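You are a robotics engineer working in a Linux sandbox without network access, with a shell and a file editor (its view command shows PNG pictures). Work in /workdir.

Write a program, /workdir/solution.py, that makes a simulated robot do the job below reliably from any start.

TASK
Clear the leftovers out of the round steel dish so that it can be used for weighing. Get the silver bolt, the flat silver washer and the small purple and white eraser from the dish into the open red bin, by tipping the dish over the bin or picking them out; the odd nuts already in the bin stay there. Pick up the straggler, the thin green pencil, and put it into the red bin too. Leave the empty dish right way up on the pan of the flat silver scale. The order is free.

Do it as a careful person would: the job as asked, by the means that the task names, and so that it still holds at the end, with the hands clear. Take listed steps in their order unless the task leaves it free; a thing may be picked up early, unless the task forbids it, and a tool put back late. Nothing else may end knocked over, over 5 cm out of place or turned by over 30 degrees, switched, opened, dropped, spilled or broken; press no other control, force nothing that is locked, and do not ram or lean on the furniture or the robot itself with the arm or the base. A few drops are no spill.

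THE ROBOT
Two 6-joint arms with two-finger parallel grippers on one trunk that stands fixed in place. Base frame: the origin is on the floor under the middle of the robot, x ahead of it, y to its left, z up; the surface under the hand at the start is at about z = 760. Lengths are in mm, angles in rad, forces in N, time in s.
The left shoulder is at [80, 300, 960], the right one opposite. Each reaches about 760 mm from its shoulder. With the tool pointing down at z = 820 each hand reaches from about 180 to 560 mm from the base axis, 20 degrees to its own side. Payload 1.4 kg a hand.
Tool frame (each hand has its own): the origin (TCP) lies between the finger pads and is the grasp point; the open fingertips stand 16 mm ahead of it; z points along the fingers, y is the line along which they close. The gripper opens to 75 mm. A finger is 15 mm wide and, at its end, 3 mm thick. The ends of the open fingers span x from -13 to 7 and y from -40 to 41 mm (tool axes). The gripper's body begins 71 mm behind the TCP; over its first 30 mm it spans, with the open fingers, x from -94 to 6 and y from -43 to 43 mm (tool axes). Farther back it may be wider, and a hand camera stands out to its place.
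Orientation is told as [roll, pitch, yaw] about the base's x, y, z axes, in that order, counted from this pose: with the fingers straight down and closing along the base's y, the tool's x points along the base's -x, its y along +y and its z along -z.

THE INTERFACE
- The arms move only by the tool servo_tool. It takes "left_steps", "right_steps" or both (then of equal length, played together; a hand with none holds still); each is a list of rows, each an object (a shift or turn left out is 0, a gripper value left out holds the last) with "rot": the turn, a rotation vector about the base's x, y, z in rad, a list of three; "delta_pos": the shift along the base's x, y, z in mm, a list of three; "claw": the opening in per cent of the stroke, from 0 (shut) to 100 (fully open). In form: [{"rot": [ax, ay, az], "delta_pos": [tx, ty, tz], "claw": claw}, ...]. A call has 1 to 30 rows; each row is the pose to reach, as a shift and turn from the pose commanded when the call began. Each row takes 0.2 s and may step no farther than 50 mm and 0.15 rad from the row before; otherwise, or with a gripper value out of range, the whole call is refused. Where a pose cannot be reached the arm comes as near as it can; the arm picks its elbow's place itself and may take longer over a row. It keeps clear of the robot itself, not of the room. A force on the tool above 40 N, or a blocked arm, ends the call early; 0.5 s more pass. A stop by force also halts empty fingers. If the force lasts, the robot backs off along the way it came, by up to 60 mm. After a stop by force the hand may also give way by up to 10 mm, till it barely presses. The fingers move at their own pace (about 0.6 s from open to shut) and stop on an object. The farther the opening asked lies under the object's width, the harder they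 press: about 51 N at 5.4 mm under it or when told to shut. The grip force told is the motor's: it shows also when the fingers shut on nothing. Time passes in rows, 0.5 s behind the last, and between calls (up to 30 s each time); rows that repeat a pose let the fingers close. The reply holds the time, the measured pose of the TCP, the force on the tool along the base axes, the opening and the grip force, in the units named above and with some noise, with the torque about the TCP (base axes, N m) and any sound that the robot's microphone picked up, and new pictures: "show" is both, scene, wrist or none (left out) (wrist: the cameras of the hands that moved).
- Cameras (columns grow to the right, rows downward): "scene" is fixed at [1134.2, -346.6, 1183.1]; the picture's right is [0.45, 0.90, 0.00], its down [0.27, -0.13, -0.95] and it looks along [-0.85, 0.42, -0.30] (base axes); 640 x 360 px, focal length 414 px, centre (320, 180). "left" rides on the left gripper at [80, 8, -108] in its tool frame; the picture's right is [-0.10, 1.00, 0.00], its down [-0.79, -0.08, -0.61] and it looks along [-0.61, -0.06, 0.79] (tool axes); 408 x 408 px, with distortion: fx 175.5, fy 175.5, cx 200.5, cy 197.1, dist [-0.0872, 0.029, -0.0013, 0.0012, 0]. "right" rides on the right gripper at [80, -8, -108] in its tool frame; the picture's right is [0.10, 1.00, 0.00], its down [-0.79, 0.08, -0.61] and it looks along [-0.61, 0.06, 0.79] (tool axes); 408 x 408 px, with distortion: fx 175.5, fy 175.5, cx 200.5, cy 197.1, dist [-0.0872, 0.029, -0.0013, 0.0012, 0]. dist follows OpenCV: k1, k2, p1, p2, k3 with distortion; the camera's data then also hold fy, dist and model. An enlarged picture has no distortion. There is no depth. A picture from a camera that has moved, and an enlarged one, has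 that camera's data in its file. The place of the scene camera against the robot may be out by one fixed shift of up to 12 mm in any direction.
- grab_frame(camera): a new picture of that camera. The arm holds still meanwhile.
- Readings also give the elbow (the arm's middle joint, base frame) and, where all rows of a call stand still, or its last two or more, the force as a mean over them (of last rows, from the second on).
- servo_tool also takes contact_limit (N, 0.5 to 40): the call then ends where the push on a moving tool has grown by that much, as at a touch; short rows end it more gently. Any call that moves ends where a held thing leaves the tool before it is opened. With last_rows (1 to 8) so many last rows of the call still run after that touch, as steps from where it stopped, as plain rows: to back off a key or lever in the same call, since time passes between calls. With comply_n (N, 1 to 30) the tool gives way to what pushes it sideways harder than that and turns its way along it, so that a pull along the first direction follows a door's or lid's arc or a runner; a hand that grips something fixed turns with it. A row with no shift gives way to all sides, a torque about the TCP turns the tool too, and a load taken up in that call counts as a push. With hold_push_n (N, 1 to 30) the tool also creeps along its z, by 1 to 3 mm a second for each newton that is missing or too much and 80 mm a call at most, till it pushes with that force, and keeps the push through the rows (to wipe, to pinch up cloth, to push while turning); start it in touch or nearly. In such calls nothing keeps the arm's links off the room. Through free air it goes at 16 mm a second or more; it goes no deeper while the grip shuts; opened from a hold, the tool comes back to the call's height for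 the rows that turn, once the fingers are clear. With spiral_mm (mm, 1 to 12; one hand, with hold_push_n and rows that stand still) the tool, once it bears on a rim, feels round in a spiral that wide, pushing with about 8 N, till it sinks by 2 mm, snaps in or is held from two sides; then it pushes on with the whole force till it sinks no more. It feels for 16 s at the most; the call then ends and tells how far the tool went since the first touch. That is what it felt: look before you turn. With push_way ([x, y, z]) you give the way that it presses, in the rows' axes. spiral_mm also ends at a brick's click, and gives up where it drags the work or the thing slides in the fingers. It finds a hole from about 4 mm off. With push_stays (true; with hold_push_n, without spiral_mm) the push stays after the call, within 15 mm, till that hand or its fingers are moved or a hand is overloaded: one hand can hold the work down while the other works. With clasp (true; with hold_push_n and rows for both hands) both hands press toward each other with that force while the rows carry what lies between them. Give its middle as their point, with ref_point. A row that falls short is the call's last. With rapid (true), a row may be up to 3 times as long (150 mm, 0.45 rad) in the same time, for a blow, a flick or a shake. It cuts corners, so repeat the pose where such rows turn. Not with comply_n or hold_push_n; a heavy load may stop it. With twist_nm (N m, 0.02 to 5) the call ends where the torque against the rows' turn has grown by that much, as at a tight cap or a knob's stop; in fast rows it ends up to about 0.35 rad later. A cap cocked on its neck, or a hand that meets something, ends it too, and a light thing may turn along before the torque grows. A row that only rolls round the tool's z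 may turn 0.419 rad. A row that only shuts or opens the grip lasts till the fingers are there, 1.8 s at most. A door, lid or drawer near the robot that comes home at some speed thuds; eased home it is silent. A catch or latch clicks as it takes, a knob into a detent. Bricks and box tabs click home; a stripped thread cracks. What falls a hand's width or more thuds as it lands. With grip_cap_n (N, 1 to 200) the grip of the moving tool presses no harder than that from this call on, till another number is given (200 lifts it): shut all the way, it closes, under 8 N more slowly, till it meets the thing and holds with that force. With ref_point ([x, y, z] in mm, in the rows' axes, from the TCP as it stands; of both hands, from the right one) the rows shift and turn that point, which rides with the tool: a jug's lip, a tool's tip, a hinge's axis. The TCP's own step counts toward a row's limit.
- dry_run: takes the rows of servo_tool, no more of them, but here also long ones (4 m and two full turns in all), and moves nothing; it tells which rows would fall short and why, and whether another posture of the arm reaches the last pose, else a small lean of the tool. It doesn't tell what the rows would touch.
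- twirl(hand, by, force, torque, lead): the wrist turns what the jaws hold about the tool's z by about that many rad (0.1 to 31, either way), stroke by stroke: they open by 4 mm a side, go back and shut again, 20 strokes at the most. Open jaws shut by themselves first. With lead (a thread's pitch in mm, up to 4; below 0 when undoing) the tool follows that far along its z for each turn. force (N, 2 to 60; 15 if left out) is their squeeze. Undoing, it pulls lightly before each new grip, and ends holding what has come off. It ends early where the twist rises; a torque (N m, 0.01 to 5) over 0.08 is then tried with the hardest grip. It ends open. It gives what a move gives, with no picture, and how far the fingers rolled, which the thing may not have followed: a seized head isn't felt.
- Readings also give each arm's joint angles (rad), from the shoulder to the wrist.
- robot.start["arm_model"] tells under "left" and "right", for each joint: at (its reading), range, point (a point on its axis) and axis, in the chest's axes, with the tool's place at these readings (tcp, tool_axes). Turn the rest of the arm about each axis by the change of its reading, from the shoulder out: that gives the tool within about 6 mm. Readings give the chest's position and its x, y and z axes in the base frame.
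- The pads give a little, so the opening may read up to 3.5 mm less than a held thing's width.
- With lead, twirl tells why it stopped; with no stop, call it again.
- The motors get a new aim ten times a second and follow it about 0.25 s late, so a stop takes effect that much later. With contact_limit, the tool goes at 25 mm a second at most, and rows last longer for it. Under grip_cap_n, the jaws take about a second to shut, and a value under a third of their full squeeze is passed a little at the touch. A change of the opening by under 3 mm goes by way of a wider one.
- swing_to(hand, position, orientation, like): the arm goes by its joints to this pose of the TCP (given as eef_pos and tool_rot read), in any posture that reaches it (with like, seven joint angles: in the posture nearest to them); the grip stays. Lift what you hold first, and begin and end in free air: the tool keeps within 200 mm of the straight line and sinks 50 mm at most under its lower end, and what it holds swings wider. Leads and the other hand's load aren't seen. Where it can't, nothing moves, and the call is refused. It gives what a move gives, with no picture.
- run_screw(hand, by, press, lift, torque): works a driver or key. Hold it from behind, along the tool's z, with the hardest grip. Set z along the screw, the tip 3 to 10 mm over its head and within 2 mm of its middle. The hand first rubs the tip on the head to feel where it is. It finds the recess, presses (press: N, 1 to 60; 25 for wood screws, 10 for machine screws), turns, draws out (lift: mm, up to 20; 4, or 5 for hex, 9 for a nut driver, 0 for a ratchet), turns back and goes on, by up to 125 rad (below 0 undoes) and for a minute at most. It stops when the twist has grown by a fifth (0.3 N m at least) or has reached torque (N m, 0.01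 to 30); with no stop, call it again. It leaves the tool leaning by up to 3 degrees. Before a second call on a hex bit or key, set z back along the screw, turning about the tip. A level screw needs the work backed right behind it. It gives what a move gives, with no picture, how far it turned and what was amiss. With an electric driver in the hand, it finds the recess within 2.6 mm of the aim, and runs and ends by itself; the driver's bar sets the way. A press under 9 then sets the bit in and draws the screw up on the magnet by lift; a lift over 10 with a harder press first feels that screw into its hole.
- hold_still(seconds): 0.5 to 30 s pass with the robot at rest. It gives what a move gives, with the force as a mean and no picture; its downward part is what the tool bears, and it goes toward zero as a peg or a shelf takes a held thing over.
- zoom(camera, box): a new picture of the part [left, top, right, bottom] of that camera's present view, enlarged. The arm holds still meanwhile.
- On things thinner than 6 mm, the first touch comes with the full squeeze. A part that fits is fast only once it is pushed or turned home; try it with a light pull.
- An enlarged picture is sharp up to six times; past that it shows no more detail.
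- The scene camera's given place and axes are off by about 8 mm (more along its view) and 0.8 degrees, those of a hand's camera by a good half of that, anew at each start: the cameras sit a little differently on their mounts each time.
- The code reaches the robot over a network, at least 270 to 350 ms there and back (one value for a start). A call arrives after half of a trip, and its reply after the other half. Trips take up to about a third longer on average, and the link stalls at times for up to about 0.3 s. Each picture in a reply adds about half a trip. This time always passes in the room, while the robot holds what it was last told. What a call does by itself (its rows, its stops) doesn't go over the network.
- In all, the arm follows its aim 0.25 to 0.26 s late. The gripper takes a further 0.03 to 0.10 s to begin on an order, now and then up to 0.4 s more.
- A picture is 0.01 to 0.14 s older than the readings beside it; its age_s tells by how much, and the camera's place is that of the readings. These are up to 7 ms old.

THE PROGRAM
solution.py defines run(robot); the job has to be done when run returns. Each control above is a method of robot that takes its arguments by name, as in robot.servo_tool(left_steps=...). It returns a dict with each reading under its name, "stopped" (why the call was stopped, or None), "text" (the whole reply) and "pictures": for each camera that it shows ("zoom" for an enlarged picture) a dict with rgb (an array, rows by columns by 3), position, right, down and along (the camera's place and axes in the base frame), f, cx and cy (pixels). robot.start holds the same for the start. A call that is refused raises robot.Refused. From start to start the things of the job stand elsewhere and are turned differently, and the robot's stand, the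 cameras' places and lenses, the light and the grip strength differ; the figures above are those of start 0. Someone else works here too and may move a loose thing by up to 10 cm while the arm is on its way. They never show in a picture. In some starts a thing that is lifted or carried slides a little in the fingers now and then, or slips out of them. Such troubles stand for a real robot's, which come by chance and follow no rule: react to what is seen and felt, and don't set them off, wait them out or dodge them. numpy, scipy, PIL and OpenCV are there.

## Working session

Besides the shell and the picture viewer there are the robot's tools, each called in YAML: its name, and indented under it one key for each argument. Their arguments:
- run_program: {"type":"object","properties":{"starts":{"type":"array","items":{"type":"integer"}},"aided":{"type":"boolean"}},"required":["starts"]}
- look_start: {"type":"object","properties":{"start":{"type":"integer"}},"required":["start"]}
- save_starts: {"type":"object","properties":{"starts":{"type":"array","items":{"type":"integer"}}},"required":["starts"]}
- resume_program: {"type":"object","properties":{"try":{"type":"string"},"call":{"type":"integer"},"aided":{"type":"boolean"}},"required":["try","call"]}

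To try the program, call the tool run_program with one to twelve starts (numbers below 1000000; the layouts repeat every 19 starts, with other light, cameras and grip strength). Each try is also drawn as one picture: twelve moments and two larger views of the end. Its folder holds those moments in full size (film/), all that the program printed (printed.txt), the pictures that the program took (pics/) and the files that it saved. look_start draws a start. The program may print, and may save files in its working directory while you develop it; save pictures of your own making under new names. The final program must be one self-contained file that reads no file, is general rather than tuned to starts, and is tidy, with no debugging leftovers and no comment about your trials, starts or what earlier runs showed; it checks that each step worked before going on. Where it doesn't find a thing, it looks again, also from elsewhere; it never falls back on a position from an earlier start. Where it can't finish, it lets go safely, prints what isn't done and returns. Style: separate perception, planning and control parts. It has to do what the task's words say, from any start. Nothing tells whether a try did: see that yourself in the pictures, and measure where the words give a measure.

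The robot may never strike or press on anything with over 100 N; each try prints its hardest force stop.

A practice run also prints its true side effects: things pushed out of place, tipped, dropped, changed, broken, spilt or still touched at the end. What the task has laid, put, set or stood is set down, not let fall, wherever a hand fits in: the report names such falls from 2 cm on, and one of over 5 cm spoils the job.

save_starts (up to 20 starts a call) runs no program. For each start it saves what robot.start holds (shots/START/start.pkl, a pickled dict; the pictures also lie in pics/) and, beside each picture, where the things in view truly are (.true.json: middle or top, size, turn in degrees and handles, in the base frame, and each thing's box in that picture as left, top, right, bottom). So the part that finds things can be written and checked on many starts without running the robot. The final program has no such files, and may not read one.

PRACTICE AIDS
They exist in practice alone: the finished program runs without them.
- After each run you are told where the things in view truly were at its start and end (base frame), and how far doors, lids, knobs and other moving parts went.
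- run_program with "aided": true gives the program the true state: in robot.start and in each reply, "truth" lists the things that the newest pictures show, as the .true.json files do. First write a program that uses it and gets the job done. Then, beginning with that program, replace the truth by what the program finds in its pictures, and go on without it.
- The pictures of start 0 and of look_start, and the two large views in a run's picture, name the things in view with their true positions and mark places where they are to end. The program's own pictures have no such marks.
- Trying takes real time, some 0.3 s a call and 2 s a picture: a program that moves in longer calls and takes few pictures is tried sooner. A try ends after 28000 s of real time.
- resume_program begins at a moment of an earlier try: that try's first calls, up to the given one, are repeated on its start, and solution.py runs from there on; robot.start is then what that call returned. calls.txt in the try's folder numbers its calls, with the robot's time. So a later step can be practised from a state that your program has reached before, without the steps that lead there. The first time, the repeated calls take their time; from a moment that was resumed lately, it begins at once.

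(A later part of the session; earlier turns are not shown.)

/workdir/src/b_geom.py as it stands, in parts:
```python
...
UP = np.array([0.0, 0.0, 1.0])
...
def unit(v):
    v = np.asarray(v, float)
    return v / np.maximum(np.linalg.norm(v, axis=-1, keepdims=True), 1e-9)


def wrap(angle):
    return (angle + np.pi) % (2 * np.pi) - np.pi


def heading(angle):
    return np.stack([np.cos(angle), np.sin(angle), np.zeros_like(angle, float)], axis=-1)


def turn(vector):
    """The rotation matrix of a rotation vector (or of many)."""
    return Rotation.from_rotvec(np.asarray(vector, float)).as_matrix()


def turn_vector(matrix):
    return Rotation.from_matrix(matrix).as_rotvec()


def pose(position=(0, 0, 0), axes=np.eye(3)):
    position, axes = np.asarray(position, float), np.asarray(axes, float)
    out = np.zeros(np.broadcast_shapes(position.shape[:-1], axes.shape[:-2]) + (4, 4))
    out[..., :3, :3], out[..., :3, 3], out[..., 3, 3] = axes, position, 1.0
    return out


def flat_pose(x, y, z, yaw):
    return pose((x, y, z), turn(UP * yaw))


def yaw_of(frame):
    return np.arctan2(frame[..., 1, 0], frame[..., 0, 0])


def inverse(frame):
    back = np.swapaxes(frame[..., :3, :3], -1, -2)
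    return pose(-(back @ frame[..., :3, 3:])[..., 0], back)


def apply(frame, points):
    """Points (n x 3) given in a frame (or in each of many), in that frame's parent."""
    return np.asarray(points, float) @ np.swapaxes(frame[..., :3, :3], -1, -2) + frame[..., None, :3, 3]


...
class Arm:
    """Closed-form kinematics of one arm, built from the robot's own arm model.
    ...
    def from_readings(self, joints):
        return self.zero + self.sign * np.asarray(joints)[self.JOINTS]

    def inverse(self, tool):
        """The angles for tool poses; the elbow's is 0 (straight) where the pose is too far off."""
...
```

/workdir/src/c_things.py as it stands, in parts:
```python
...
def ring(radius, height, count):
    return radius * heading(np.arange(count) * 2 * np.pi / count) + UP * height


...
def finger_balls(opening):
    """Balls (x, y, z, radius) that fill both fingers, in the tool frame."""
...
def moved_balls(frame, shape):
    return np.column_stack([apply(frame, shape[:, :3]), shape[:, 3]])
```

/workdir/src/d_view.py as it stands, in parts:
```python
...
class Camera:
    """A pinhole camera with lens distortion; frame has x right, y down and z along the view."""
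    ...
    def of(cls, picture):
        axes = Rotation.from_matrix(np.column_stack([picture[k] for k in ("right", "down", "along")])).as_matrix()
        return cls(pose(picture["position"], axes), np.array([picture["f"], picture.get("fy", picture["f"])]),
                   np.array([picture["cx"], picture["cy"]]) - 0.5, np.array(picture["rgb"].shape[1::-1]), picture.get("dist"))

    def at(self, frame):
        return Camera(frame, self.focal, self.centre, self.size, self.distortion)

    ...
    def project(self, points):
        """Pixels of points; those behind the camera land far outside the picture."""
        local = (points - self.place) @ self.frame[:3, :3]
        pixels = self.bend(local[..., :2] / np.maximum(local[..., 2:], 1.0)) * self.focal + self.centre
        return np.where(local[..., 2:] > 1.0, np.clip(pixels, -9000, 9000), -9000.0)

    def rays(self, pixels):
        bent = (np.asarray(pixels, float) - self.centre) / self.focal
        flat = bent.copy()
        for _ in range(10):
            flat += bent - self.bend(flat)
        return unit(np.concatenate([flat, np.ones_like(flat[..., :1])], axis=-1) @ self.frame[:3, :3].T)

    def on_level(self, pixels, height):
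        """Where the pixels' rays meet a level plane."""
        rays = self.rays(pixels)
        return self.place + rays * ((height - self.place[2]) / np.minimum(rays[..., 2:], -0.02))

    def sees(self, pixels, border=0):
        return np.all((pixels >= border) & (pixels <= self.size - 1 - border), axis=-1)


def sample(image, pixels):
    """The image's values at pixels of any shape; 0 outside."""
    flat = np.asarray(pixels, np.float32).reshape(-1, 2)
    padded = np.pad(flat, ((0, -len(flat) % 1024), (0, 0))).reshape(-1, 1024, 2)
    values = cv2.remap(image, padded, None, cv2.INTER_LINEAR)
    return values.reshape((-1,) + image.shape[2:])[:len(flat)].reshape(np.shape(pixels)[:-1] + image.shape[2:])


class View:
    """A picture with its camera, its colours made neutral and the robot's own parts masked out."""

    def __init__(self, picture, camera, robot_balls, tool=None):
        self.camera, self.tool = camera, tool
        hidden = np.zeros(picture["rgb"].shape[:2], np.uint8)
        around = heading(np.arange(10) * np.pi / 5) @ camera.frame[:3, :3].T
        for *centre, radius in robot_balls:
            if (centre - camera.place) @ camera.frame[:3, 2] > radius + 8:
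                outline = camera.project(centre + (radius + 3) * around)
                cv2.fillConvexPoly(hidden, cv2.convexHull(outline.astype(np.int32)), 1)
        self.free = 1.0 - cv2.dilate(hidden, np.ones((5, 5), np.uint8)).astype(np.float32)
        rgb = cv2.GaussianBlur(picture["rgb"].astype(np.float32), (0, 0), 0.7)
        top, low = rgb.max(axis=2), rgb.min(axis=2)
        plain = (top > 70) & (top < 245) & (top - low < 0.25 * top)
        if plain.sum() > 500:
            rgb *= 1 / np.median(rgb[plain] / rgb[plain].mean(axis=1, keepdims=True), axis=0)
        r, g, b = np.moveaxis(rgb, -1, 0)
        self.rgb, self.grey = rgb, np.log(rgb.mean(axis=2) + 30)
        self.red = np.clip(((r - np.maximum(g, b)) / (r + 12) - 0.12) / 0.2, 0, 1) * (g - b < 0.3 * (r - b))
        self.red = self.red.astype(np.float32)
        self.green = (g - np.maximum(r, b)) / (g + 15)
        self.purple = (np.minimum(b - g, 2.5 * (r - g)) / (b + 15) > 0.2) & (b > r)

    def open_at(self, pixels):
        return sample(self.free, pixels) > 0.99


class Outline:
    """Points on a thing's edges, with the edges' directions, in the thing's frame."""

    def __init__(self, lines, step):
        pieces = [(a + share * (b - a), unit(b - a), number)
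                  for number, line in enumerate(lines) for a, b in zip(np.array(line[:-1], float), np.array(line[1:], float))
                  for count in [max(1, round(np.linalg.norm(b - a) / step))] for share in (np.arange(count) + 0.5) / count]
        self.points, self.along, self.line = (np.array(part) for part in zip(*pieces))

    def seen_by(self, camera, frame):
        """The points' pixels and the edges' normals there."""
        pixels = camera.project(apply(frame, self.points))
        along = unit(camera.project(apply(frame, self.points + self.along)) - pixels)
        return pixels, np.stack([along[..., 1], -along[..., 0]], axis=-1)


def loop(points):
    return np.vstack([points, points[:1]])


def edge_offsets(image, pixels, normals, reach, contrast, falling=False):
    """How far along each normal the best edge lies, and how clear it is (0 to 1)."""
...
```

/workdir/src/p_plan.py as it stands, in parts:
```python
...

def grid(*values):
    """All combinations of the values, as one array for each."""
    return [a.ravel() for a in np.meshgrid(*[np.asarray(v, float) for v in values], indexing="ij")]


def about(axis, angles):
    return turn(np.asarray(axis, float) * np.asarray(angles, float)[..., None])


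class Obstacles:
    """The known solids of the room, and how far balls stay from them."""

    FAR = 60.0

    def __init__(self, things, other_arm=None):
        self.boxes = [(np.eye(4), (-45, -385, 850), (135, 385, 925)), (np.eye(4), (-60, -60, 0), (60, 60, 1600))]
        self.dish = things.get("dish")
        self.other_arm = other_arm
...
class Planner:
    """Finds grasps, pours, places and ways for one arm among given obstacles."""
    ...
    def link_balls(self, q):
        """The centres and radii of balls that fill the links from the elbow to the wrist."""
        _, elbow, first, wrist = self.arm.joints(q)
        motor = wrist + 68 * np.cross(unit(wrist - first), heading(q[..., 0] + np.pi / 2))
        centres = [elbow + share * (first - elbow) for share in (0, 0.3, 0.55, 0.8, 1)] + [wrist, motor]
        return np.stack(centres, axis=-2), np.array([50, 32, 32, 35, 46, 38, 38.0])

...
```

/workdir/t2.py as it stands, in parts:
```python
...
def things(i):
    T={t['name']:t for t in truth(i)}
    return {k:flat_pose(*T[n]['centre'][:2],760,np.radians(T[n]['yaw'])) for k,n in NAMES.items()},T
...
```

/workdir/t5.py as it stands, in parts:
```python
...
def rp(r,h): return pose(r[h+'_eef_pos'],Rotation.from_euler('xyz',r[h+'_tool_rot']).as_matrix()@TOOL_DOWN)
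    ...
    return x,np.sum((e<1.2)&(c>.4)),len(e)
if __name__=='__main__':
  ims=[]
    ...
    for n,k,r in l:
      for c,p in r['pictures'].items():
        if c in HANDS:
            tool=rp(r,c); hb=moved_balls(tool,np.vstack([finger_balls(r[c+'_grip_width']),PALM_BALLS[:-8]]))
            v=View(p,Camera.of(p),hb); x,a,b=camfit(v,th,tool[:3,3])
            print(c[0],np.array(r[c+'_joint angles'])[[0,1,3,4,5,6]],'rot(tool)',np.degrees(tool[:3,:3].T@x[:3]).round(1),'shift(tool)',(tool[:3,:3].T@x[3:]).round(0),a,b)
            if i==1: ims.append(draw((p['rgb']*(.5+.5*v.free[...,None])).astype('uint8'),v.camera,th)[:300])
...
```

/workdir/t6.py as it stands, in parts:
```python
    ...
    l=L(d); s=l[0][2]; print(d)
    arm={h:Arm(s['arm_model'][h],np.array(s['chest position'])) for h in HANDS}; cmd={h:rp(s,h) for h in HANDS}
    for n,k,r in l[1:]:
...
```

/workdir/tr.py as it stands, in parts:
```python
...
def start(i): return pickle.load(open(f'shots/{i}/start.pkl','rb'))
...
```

View /workdir/v/a.png

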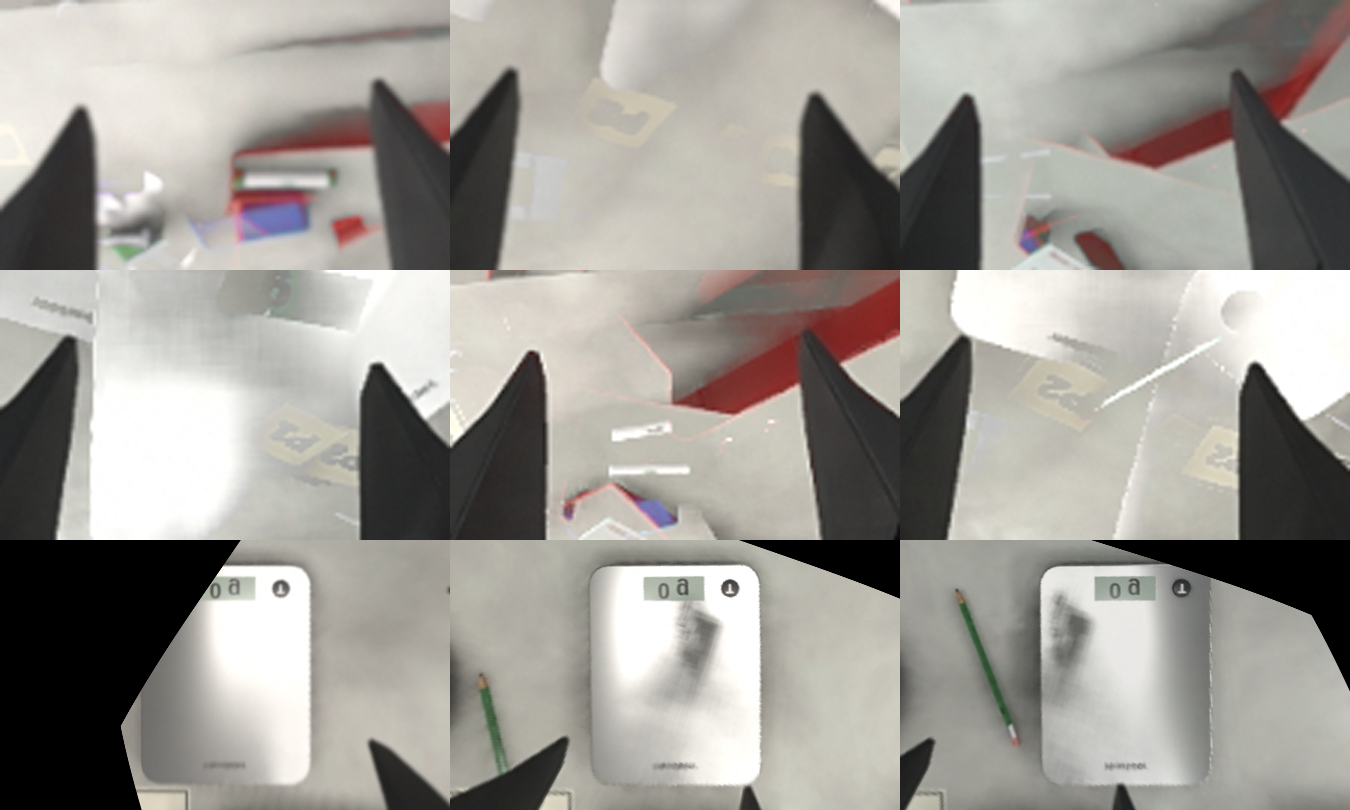

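```bash
cd /workdir; python3 - <<'E'
s=open('src/d_view.py').read()
s=s.replace('''    def __init__(self, picture, camera, robot_balls, tool=None):
        self.camera, self.tool = camera, tool
''','''    def __init__(self, picture, camera, robot_balls, tool=None):
        self.camera, self.tool = camera, tool
        self.pivot = camera.place if tool is None else tool[:3, 3]
        self.tilt_doubt, self.height_doubt = (0.014, 10.0) if tool is None else (0.04, 7.0)
''')
s=s.replace('''        return sample(self.free, pixels) > 0.99

''','''        return sample(self.free, pixels) > 0.99

    def edge_map(self, height, low, high, cell):
        """Edge directions on a level plane seen from above, as complex numbers of the doubled angle."""
        x, y = np.meshgrid(np.arange(low[0], high[0], cell), np.arange(low[1], high[1], cell))
        pixels = self.camera.project(np.stack([x, y, np.full_like(x, height)], axis=-1))
        flat = cv2.GaussianBlur(sample(self.grey, pixels), (0, 0), 0.6)
        slope = (cv2.Sobel(flat, cv2.CV_32F, 1, 0) + 1j * cv2.Sobel(flat, cv2.CV_32F, 0, 1)) / 8
        usable = cv2.erode(self.open_at(pixels).astype(np.uint8), np.ones((5, 5), np.uint8))
        return (slope ** 2 / (np.abs(slope) ** 2 + 0.025 ** 2) * usable).astype(np.complex64)

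''')
open('src/d_view.py','w').write(s)
E
cat > src/e_shapes.py <<'E'


class Sighting:
    """A thing found in one view.

    frame is its level pose as the arm's readings would place it, tilt the turn by which the
    camera truly differs from its reading, support how much of the outline in view the picture
    bears out, and seen how much of the outline is in view.
    """

    def __init__(self, frame, support, seen, tilt=np.zeros(3)):
        self.frame, self.support, self.seen, self.tilt = frame, support, seen, tilt

    @property
    def weight(self):
        return self.support * min(1.0, self.seen / 0.7)


class Shape:
    """How one kind of thing shows in a view, and how its pose is fitted to the edges there."""

    contrast, falling = 0.03, False
    CELL = 3.0

    def image(self, view):
        return view.grey

    def chosen(self, view, frame, pixels, normals):
        """Which edge points the thing itself does not hide, and the normals to search along."""
        return np.ones(len(pixels), bool), normals

    def match(self, view, frame, reach):
        """Usable edge points, where the picture shows them, their normals, clarity and share."""
        pixels, normals = self.outline.seen_by(view.camera, frame)
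        showing, normals = self.chosen(view, frame, pixels, normals)
        which = np.flatnonzero(showing & view.open_at(pixels + (reach + 1) * normals) & view.open_at(pixels - (reach + 1) * normals))
        if len(which) < 12:
            return None
        offset, clarity = edge_offsets(self.image(view), pixels[which], normals[which], reach, self.contrast, self.falling)
        return which, pixels[which] + offset[:, None] * normals[which], normals[which], clarity, len(which) / showing.sum()

    def adjust(self, views, place, doubt, reaches):
        """The six numbers for which place(view, numbers) lies best on the views' edges.

        doubt tells how far each may stray from 0. Also gives the support and the share seen.
        """
        numbers, probes = np.zeros(6), np.vstack([np.zeros(6), np.diag(doubt * 1e-3)])
        for reach in reaches:
            matches = [(view, *found) for view in views for found in [self.match(view, place(view, numbers), reach)] if found]
            if not matches:
                return numbers, 0.0, 0.0
            clarity = np.concatenate([match[4] for match in matches])
            for _ in range(3):
                misses = np.hstack([
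                    np.sum((view.camera.project(apply(place(view, numbers + probes), self.outline.points[which])) - found) * normals, -1)
                    for view, which, found, normals, _, _ in matches])
                slopes = (misses[1:] - misses[0]).T * 1e3
                weights = clarity ** 2 / (1 + (misses[0] / max(0.8, reach / 3)) ** 2) * min(1, 40 / len(clarity)) / max(0.6, reach / 5) ** 2
                normal = slopes.T @ (weights[:, None] * slopes) + np.eye(6)
                numbers = numbers - doubt * np.linalg.solve(normal, slopes.T @ (weights * misses[0]) + numbers / doubt)
        support = np.mean(np.minimum(clarity / 0.6, 1) * np.exp(-0.5 * (misses[0] / 1.0) ** 2))
        return numbers, support - 0.004 * np.sum((numbers / doubt) ** 2), np.mean([match[5] for match in matches])

    def fit(self, view, guess, reaches=(6, 6, 4, 3, 2, 2)):
        """The sighting of the thing standing near a guess."""
        def level(numbers):
            return pose(guess[:3, 3] + numbers[..., :3], about(UP, numbers[..., 3]) @ guess[:3, :3])

        def place(view, numbers):
            spin = turn(numbers[..., 4:] @ np.eye(3)[:2])
            return pose(view.pivot - spin @ view.pivot, spin) @ level(numbers)

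        doubt = np.array([40, 40, view.height_doubt, 0.3, view.tilt_doubt, view.tilt_doubt])
        numbers, support, seen = self.adjust([view], place, doubt, reaches)
        sighting = Sighting(level(numbers), support, seen, -np.append(numbers[4:], 0))
        sighting.apparent = place(view, numbers)
        sighting.support *= self.likeness(view, sighting.apparent) if seen else 0.0
        return sighting

    def likeness(self, view, frame):
        """From 0 to 1: whether the colours inside the outline suit the thing."""
        return 1.0

    def find(self, view, height, low, high):
        """The best sighting of the thing standing at that height between two corners, or None."""
        fits = [self.fit(view, guess) for guess in self.guesses(view, height, np.asarray(low, float), np.asarray(high, float))]
        return max(fits, key=lambda sighting: sighting.weight, default=None)

    def votes(self, edges, outline, frame):
        """How well the outline, turned and scaled by frame, fits the edge map at each cell."""
        points, along = outline.points @ frame[:2].T / self.CELL, unit(outline.along @ frame[:2].T)
        half = int(np.abs(points).max()) + 4
        kernel = np.zeros((2 * half + 1, 2 * half + 1), np.complex64)
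        cells = np.round(points).astype(int) + half
        np.add.at(kernel, (cells[:, 1], cells[:, 0]), -(along[:, 0] + 1j * along[:, 1]) ** 2 / len(points))
        return sum(cv2.filter2D(np.ascontiguousarray(part(edges)), -1, cv2.GaussianBlur(np.ascontiguousarray(part(kernel)), (0, 0), 0.9),
                                borderType=cv2.BORDER_CONSTANT) for part in (np.real, np.imag))

    def peaks(self, votes, low, count):
        """The x, y and layer of the strongest separate peaks in a stack of vote maps."""
        best = votes.max(axis=0)
        rows, columns = np.nonzero((best == ndimage.maximum_filter(best, 5)) & (best > 0.08))
        order = np.argsort(-best[rows, columns])[:count]
        return [(*(low + self.CELL * np.array([columns[i], rows[i]])), votes[:, rows[i], columns[i]].argmax()) for i in order]


def colourless_share(view, points):
    """The share of the visible points where the picture has hardly any colour and is not black."""
    pixels = view.camera.project(points)
    colours = sample(view.rgb, pixels)[view.open_at(pixels)]
    if len(colours) == 0:
        return 0.0
    return np.mean((np.ptp(colours, axis=1) < 0.25 * colours.max(axis=1)) & (colours.max(axis=1) > 35))


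class DishShape(Shape):
    rim = Outline([loop(ring(DISH_RADIUS, DISH_HEIGHT - 1, 144))], 20)
    outline = Outline([loop(ring(DISH_RADIUS, DISH_HEIGHT - 1, 72)), loop(ring(DISH_FLOOR_RADIUS - 2, DISH_FLOOR, 40)),
                       loop(ring(DISH_FLOOR_RADIUS + 1, DISH_FLOOR - 1, 40))], 20)

    def chosen(self, view, frame, pixels, normals):
        eye, points = apply(inverse(frame), view.camera.place[None])[0], self.outline.points
        to_eye = eye - points
        at_rim = points + to_eye * ((DISH_HEIGHT - points[:, 2:]) / np.maximum(to_eye[:, 2:], 1.0))
        radius = np.hypot(at_rim[:, 0], at_rim[:, 1])
        facing = np.sum(to_eye * (unit(points * (1, 1, 0)) - UP * np.tan(DISH_FLARE)), axis=1) > 0
        line = self.outline.line
        return (line == 0) | ((line == 1) & (radius < DISH_RADIUS - 5)) | ((line == 2) & facing & (radius > DISH_RADIUS + 5)), normals

    def likeness(self, view, frame):
        inside = np.vstack([ring(radius, DISH_HEIGHT, 16) for radius in (30, 50, 65)])
        return np.clip(colourless_share(view, apply(frame, inside)) / 0.65, 0, 1)

    def guesses(self, view, height, low, high):
        edges = view.edge_map(height + DISH_HEIGHT, low - 90, high + 90, self.CELL)
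        votes = np.array([self.votes(edges, self.rim, np.eye(3) * size) for size in (0.93, 0.965, 1.0, 1.035, 1.07)])
        return [flat_pose(x, y, height, 0) for x, y, _ in self.peaks(votes, low - 90, 7)]


class ScaleShape(Shape):
    CORNER = 19.0
    EDGE = loop(np.vstack([(SCALE_SIZE / (2, 2, 1) - (19, 19, 1)) * (x, y, 1) + 19 * heading((k + np.linspace(0, 1, 5)) * np.pi / 2)
                           for k, (x, y) in enumerate(((1, 1), (-1, 1), (-1, -1), (1, -1)))]))
    DISPLAY = loop(np.array([(-30, -99, 18), (30, -99, 18), (30, -75, 18), (-30, -75, 18)]))
    BUTTON = loop(ring(9, 20, 10) + (55, -87, 0))
    border = Outline([EDGE], 3)
    outline = Outline([EDGE, DISPLAY, BUTTON], 7)

    def likeness(self, view, frame):
        """The face is plain grey, and the display's digits and the button mark one end only."""
        def roughness(points):
            pixels = view.camera.project(apply(frame, points))
            return np.std(np.diff(sample(view.grey, pixels))) if view.open_at(pixels).mean() > 0.9 else None

        face = np.column_stack([*grid(np.linspace(-60, 60, 5), np.linspace(-50, 90, 6)), np.full(30, SCALE_SIZE[2])])
        strip = np.linspace((-40, -87, 18), (68, -87, 18), 28)
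        front, back = roughness(strip), roughness(strip * (-1, -1, 1))
        marked = 0.8 if front is None else np.clip(0.5 + 0.25 * np.log2(max(front, 1e-3) / max(back or 0.0, 0.015)), 0.4, 1)
        return np.clip(colourless_share(view, apply(frame, face)) / 0.85, 0, 1) ** 2 * marked

    def guesses(self, view, height, low, high):
        edges = view.edge_map(height + SCALE_SIZE[2], low - 140, high + 140, self.CELL)
        layers = list(itertools.product(np.radians(np.arange(0, 180, 4)), (0.95, 1.0, 1.05)))
        votes = np.array([self.votes(edges, self.border, about(UP, yaw) * size) for yaw, size in layers])
        return [flat_pose(x, y, height, layers[layer][0] + flip) for x, y, layer in self.peaks(votes, low - 140, 6) for flip in (0, np.pi)]


class BinShape(Shape):
    contrast, falling = 0.1, True
    corners = np.array(list(itertools.product((-1, 1), (-1, 1), (0, 1)))) * BIN_SIZE / (2, 2, 1)
    outline = Outline([corners[[0, 1, 3, 7, 5, 4, 6, 2, 0, 4]], corners[[2, 3]], corners[[6, 7]],
                       corners[[0, 4]] + UP * BIN_FRONT], 8)
    FACES = np.array([np.vstack([corners[[0, 4]], corners[[4, 0]] + UP * BIN_FRONT]), corners[[0, 1, 3, 2]],
                      corners[[4, 5, 7, 6]], corners[[2, 3, 7, 6]], corners[[0, 2, 6, 4]]])
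    LABEL = np.array([[(-55, -118, 28), (55, -118, 28), (55, -118, 55), (-55, -118, 55)]], float)

    def image(self, view):
        return view.red

    def cover(self, camera, frame, faces, shrink=1):
        """The mask of the pixels that the faces fill, in a picture shrunk by that much."""
        mask = np.zeros(camera.size[::-1] // shrink, np.uint8)
        share = np.arange(4)[:, None] / 4
        rims = (faces[:, :, None] * (1 - share) + np.roll(faces, -1, axis=1)[:, :, None] * share).reshape(len(faces), -1, 3)
        for rim in camera.project(apply(frame, rims)):
            rim = rim[rim[:, 0] > -9000]
            if len(rim) > 2:
                cv2.fillPoly(mask, [np.round((rim + 0.5) / shrink * 4 - 2).astype(np.int32)], 1, shift=2)
        return mask

    def red_cover(self, camera, frame, shrink):
        mask = self.cover(camera, frame, self.FACES, shrink)
        if apply(inverse(frame), camera.place[None])[0, 1] < -BIN_SIZE[1] / 2:
            mask &= 1 - self.cover(camera, frame, self.LABEL, shrink)
        return mask

    def chosen(self, view, frame, pixels, normals):
        cover = self.cover(view.camera, frame, self.FACES).astype(np.float32)
        ahead, behind = sample(cover, pixels + 3 * normals), sample(cover, pixels - 3 * normals)
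        outside = ~view.camera.sees(pixels, 3)
        return (np.abs(ahead - behind) > 0.7) | (outside & (np.arange(len(pixels)) % 2 == 0)), normals * np.sign(behind - ahead)[:, None]

    def red_patch(self, view):
        """The largest red patch and the mask of usable pixels, both at half size."""
        free = cv2.resize(view.free, None, fx=0.5, fy=0.5, interpolation=cv2.INTER_AREA) > 0.99
        red = cv2.resize(view.red, None, fx=0.5, fy=0.5, interpolation=cv2.INTER_AREA) > 0.5
        labels, count = ndimage.label(ndimage.binary_dilation(red, iterations=2))
        sizes = np.bincount(labels[red], minlength=count + 1)
        return red & free & (sizes[labels] >= max(0.15 * sizes.max(), 60)), free

    def overlap(self, view, frame, red, free):
        cover = (self.red_cover(view.camera, frame, 2) > 0) & free
        return (cover & red).sum() / max((cover | red).sum(), 1)

    def likeness(self, view, frame):
        return np.clip(self.overlap(view, frame, *self.red_patch(view)) / 0.95, 0, 1) ** 3

    def guesses(self, view, height, low, high):
        red, free = self.red_patch(view)
        if red.sum() < 150:
            return []
        middle = view.camera.on_level(2 * np.argwhere(red).mean(axis=0)[::-1], height + 60)
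        found = []
        for yaw in np.radians(np.arange(0, 360, 30)):
            state = np.array([middle[0], middle[1], yaw])
            score = self.overlap(view, flat_pose(*state[:2], height, yaw), red, free)
            for size in (32, 16, 8, 4):
                for _ in range(4):
                    trials = state + np.vstack([np.eye(3), -np.eye(3)]) * (size, size, size / 130)
                    scores = [self.overlap(view, flat_pose(x, y, height, angle), red, free) for x, y, angle in trials]
                    if max(scores) <= score:
                        break
                    state, score = trials[np.argmax(scores)], max(scores)
            found.append((score, state))
        found.sort(key=lambda entry: -entry[0])
        frames = [flat_pose(x, y, height, yaw) for _, (x, y, yaw) in found[:4]]
        return frames + [frames[0] @ flat_pose(0, 0, 0, np.pi)]


class PencilShape:
    """The pencil shows as a thin green line with a wooden point at one end, a ferrule at the other."""

    GREEN_LENGTH, GREEN_OFFSET = 128.0, 5.0

    def find(self, view, height, low, high):
        labels, count = ndimage.label((view.green > 0.085) & (view.free > 0), np.ones((3, 3)))
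        sightings = []
        for number in np.flatnonzero(np.bincount(labels.ravel())[1:] >= 20) + 1:
            rows, columns = np.nonzero(labels == number)
            points = view.camera.on_level(np.column_stack([columns, rows]), height + PENCIL_RADIUS)
            middle = points.mean(axis=0)
            if np.all(middle[:2] > np.subtract(low, 60)) and np.all(middle[:2] < np.add(high, 60)):
                along = np.linalg.svd(points - middle, full_matrices=False)[2][0]
                sightings.append(self.trace(view, middle, along, height))
        return max(filter(None, sightings), key=lambda sighting: sighting.weight, default=None)

    def strip(self, view, middle, along, steps):
        """The greenness across the line at each step along it, and where the line is in view."""
        spine = middle + steps[:, None] * along
        pixels = view.camera.project(spine)
        run = unit(view.camera.project(spine + along) - pixels)
        depth = np.maximum((spine - view.camera.place) @ view.camera.frame[:3, 2], 30)
        across = run[:, ::-1] * (1, -1) * np.maximum(view.camera.focal[0] * PENCIL_RADIUS / depth, 1.5)[:, None]
        spots = pixels[:, None] + np.linspace(-4, 4, 17)[:, None] * across[:, None]
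        return spots, sample(view.green, spots), view.open_at(pixels)

    def trace(self, view, middle, along, height):
        steps = np.arange(-180.0, 181.0, 2.0)
        for _ in range(3):
            spots, green, in_view = self.strip(view, middle, along, steps)
            core, flanks = green[:, 6:11].max(axis=1), np.maximum(green[:, :2].mean(axis=1), green[:, -2:].mean(axis=1))
            thin = in_view & (core > 0.07) & (core > flanks + 0.06)
            if thin.sum() < 15:
                return None
            thin &= core > 0.4 * np.median(core[thin])
            runs, _ = ndimage.label(ndimage.binary_closing(thin, np.ones(9)))
            thin &= runs == np.bincount(runs[thin]).argmax()
            if thin.sum() < 15:
                return None
            weights = np.maximum(green[thin, 3:14] - 0.4 * core[thin, None], 0)
            centres = np.sum(spots[thin, 3:14] * weights[..., None], axis=1) / weights.sum(axis=1)[:, None]
            points = view.camera.on_level(centres, height + PENCIL_RADIUS)
            middle = points.mean(axis=0)
            along = np.linalg.svd(points - middle, full_matrices=False)[2][0]
        first, last = np.sort((points - middle) @ along)[[0, -1]] + (-1, 1)
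        beyond = view.camera.project(middle + np.array([first - np.arange(3, 11, 2), last + np.arange(3, 11, 2)])[..., None] * along)
        ends = view.open_at(beyond).all(axis=1)
        colours = sample(view.rgb, beyond).mean(axis=1)
        wooden = (colours[:, 0] - colours[:, 2]) / (colours[:, 0] + 15)
        length = last - first
        if ends.all():
            centre, point_ahead = (first + last) / 2, wooden[1] > wooden[0]
            support = np.exp(-0.5 * ((length - self.GREEN_LENGTH) / 25) ** 2)
        else:
            centre = first + self.GREEN_LENGTH / 2 if ends[0] else last - self.GREEN_LENGTH / 2 if ends[1] else 0.0
            point_ahead = wooden[0] < 0.15 if ends[0] else wooden[1] > 0.15
            support = np.exp(-0.5 * (max(length - self.GREEN_LENGTH, 0) / 25) ** 2) * min(1.0, length / 70)
        middle = middle + centre * along
        along = along if point_ahead else -along
        x, y, _ = middle - self.GREEN_OFFSET * along
        evenness = np.clip(2 * thin.sum() / (np.ptp(steps[thin]) + 2), 0, 1)
        return Sighting(flat_pose(x, y, height, np.arctan2(along[1], along[0])), support * evenness, (0.3, 0.5, 1.0)[ends.sum()])


SHAPES = {"bin": BinShape(), "dish": DishShape(), "scale": ScaleShape(), "pencil": PencilShape()}


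def find_fingertips(picture, expected):
    """The pixels of the two open fingertips near the expected ones, or None if they don't stand out."""
    rows, columns = np.mgrid[-20:41, -30:31] / 2.0
    bright = cv2.resize(np.log(picture["rgb"].max(axis=2).astype(np.float32) + 10), None, fx=2, fy=2, interpolation=cv2.INTER_CUBIC)
    tips = []
    for outward, (column, row) in zip((-1, 1), np.round(2 * expected).astype(int)):
        wedge = (rows > 0) & (outward * columns > -1 - 0.15 * rows) & (outward * columns < 1 + 0.6 * rows)
        window = np.minimum(bright[row - 70:row + 91, column - 80:column + 81], np.log(140))
        scores = cv2.matchTemplate(window, cv2.GaussianBlur(1 - wedge.astype(np.float32), (0, 0), 1.5), cv2.TM_CCOEFF_NORMED)
        _, best, _, (right, down) = cv2.minMaxLoc(scores)
        if best < 0.85:
            return None
        tips.append((np.array([column + right - 50, row + down - 50]) - 0.5) / 2)
    return np.array(tips)


def mount_error(picture, tool):
    """How far a hand camera truly sits from its given place (tool axes), told by the open fingertips."""
    camera = Camera.of(picture)
    camera = camera.at(inverse(tool) @ camera.frame)
    tips = np.array([(2.0, side * (STROKE / 2 + 1.5), FINGERTIP) for side in (-1, 1)])
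    pixels = find_fingertips(picture, camera.project(tips))
    if pixels is None:
        return None
    across = np.array([np.eye(3) - np.outer(ray, ray) for ray in camera.rays(pixels)])
    error = np.linalg.solve(across.sum(axis=0), np.einsum("nij,nj->i", across, tips - camera.place))
    return error if np.linalg.norm(error) < 25 else None
E
python3 - <<'E'
s=open('/workdir/src/p_plan.py').read()
a=s.index('def grid('); b=s.index('class Obstacles')
blk=s[a:b]; open('/workdir/src/p_plan.py','w').write(s[:a]+s[b:])
g=open('/workdir/src/b_geom.py').read()
g=g.replace('def turn_vector(',blk+'def turn_vector(')
open('/workdir/src/b_geom.py','w').write(g)
E
cat > t8.py <<'E'
from t5 import *
E=[]
for i in range(19):
    s=start(i)
    for h in HANDS:
        e=mount_error(s['pictures'][h],rp(s,h))
        if e is not None: E.append(e)
print(len(E),np.mean(E,0),np.std(E,0))
for i in (1,5,12):
    l=L(f'004_start{i}')
    for h in HANDS:
        E=[mount_error(r['pictures'][h],rp(r,h)) for n,k,r in l if h in r['pictures'] and r[h+'_grip_width']>70]
        G=[e for e in E if e is not None]; print(i,h,len(E),len(G),np.median(G,0),np.std(G,0))
E
python3 t8.py
cat > t9.py <<'E'
from t5 import *
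import time,sys
def robot_balls(r,arms,own=None):
    B=[]
    for h in HANDS:
        tool=rp(r,h); q=arms[h].from_readings(r[h+'_joint angles'])
        B.append(moved_balls(tool,np.vstack([finger_balls(r[h+'_grip_width']),PALM_BALLS[:-8] if h==own else PALM_BALLS])))
        if h!=own:
            c,rad=Planner(arms[h],{}).link_balls(q); B.append(np.column_stack([c,rad]))
    return np.vstack(B)
def report(v,th,tag):
    o=tag
    for n,sh in SHAPES.items():
        t0=time.time(); f=sh.find(v,760,(-50,-450),(750,700))
        if f is None: o+=' | %-33s'%(n[:3]+' -'); continue
        d=f.frame[:3,3]-th[n][:3,3]; dy=0 if n=='dish' else np.degrees(wrap(yaw_of(f.frame)-yaw_of(th[n])))
        bad=np.hypot(*d[:2])>35 or abs(dy)>15
        o+=' | %s%s %4.0f %4.0f %3.0f %4.0f w%.2f s%.1f %.1f'%(n[0],'!' if bad else ' ',*d,dy,f.weight,f.seen,time.time()-t0)
    print(o)
if __name__=='__main__':
  for i in range(19):
    s=start(i); th,T=things(i); arms={h:Arm(s['arm_model'][h],np.array(s['chest position'])) for h in HANDS}
    p=s['pictures']['scene']; report(View(p,Camera.of(p),robot_balls(s,arms)),th,'%2d'%i)
E
python3 t9.py
```

```text
 0 | b    -8   11 -17    1 w0.65 s1.0 0.2 | d    16   -6   5    0 w0.84 s1.0 0.1 | s    17    4  -4    1 w0.82 s1.0 1.8 | p    16   -8   0    1 w1.00 s1.0 0.0
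 1 | b    -8   30   0   -1 w0.71 s1.0 0.1 | d     1    1   9    0 w0.88 s1.0 0.1 | s     0    1   6   -1 w0.92 s1.0 1.6 | p   -16   13   0   -1 w0.95 s1.0 0.0
 2 | b    -7    5  -5   -0 w0.80 s0.8 0.1 | d     8   -9   5    0 w0.86 s1.0 0.1 | s   -10   -1  -2   -0 w0.91 s1.0 1.7 | p    -8   -2   0   -0 w0.97 s1.0 0.0
 3 | b   -24   24  -5   -1 w0.43 s1.0 0.2 | d    -7    3   6    0 w0.90 s1.0 0.1 | s   -10    8  -2   -0 w0.94 s1.0 1.6 | p   -19    7   0   -1 w0.95 s1.0 0.0
 4 | b   -17   12  -1    1 w0.56 s0.8 0.2 | d    -1   -9  12    0 w0.83 s1.0 0.1 | s     7   -2   7    1 w0.83 s1.0 1.7 | p!  -34   13   0    1 w0.92 s1.0 0.0
 5 | b     0  -13  -3    1 w0.80 s0.8 0.2 | d     5   31   4    0 w0.64 s1.0 0.1 | s!  256 -179  -8  -75 w0.18 s1.0 1.6 | p     5    5   0    2 w0.97 s1.0 0.0
 6 | b    -9   10   0   -0 w0.42 s1.0 0.2 | d     6  -11   8    0 w0.91 s1.0 0.1 | s     8   -6   3   -0 w0.94 s1.0 1.7 | p    -9    2   0   -0 w0.95 s1.0 0.0
 7 | b!  -29  -26   2   41 w0.19 s1.0 0.2 | d    13    1   8    0 w0.77 s1.0 0.1 | s     2   -9  11   -1 w0.82 s1.0 1.6 | p!  -40  -15   0   -0 w0.80 s1.0 0.0
 8 | b    -2   27  -8   -0 w0.35 s0.9 0.2 | d     3    6   6    0 w0.91 s1.0 0.1 | s     5    6   3   -0 w0.90 s1.0 1.7 | p!    2   22   0 -180 w0.97 s1.0 0.0
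 9 | b   -13    4 -13    0 w0.80 s0.8 0.2 | d    25  -24   4    0 w0.87 s1.0 0.1 | s    33   -4 -15    2 w0.64 s1.0 1.6 | p!   31  -20   0    1 w1.00 s1.0 0.0
10 | b   -18   20  -8   -2 w0.53 s0.6 0.2 | d    -2   27   3    0 w0.70 s1.0 0.1 | s!  -10   37   2   -1 w0.67 s1.0 1.7 | p   -25   13   0   -1 w0.89 s1.0 0.0
11 | b     2   -3  -4    1 w0.53 s0.8 0.2 | d    -3   -2  10    0 w0.84 s1.0 0.1 | s     3   -3   8    0 w0.94 s1.0 1.6 | p   -22   11   0   -1 w0.92 s1.0 0.0
12 | b   -12   10  -4    0 w0.77 s1.0 0.2 | d     8   -8  11    0 w0.82 s1.0 0.1 | s     8   -9   8    0 w0.91 s1.0 1.8 | p     2   -2   0    1 w1.00 s1.0 0.0
13 | b   -22    7  -4    1 w0.77 s0.8 0.2 | d     3  -14   7    0 w0.87 s1.0 0.1 | s     9  -14   5    1 w0.91 s1.0 1.8 | p    -1  -13   0    1 w0.99 s1.0 0.0
14 | b    -2   19  -1    1 w0.74 s1.0 0.1 | d     5   -7   8    0 w0.88 s1.0 0.1 | s    19   -7  10    1 w0.88 s1.0 1.8 | p    -2    6   0   -0 w0.97 s1.0 0.0
15 | b   -22   26   7    2 w0.63 s0.7 0.2 | d   -12   10   7    0 w0.81 s1.0 0.1 | s     3  -14   5    0 w0.88 s1.0 1.8 | p!  -27   28   0    1 w0.93 s1.0 0.0
16 | b    -4   22   3   -3 w0.83 s0.9 0.2 | d    -1   26   7    0 w0.82 s1.0 0.1 | s     8   19   5   -1 w0.93 s1.0 1.9 | p!  -22   39   0   -1 w0.89 s1.0 0.0
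17 | b!   -5   41  -3   -0 w0.76 s0.8 0.2 | d     4    7   6    0 w0.82 s1.0 0.1 | s     7    8   6    0 w0.92 s1.0 1.8 | p     1   25   0    1 w0.97 s1.0 0.0
18 | b     4   14  -8   -0 w0.85 s1.0 0.1 | d    18  -14   8    0 w0.89 s1.0 0.1 | s!   42  -18   3   -1 w0.74 s1.0 1.8 | p     8   -6   0   -0 w0.97 s1.0 0.0Traceback (most recent call last):
  File "/workdir/t8.py", line 6, in <module>
    e=mount_error(s['pictures'][h],rp(s,h))
  File "/workdir/src/e_shapes.py", line 329, in mount_error
    pixels = find_fingertips(picture, camera.project(tips))
  File "/workdir/src/e_shapes.py", line 316, in find_fingertips
    scores = cv2.matchTemplate(window, cv2.GaussianBlur(1 - wedge.astype(np.float32), (0, 0), 1.5), cv2.TM_CCOEFF_NORMED)
cv2.error: OpenCV(4.12.0) /io/opencv/modules/imgproc/src/templmatch.cpp:1168: error: (-215:Assertion failed) (depth == CV_8U || depth == CV_32F) && type == _templ.type() && _img.dims() <= 2 in function 'matchTemplate'
```

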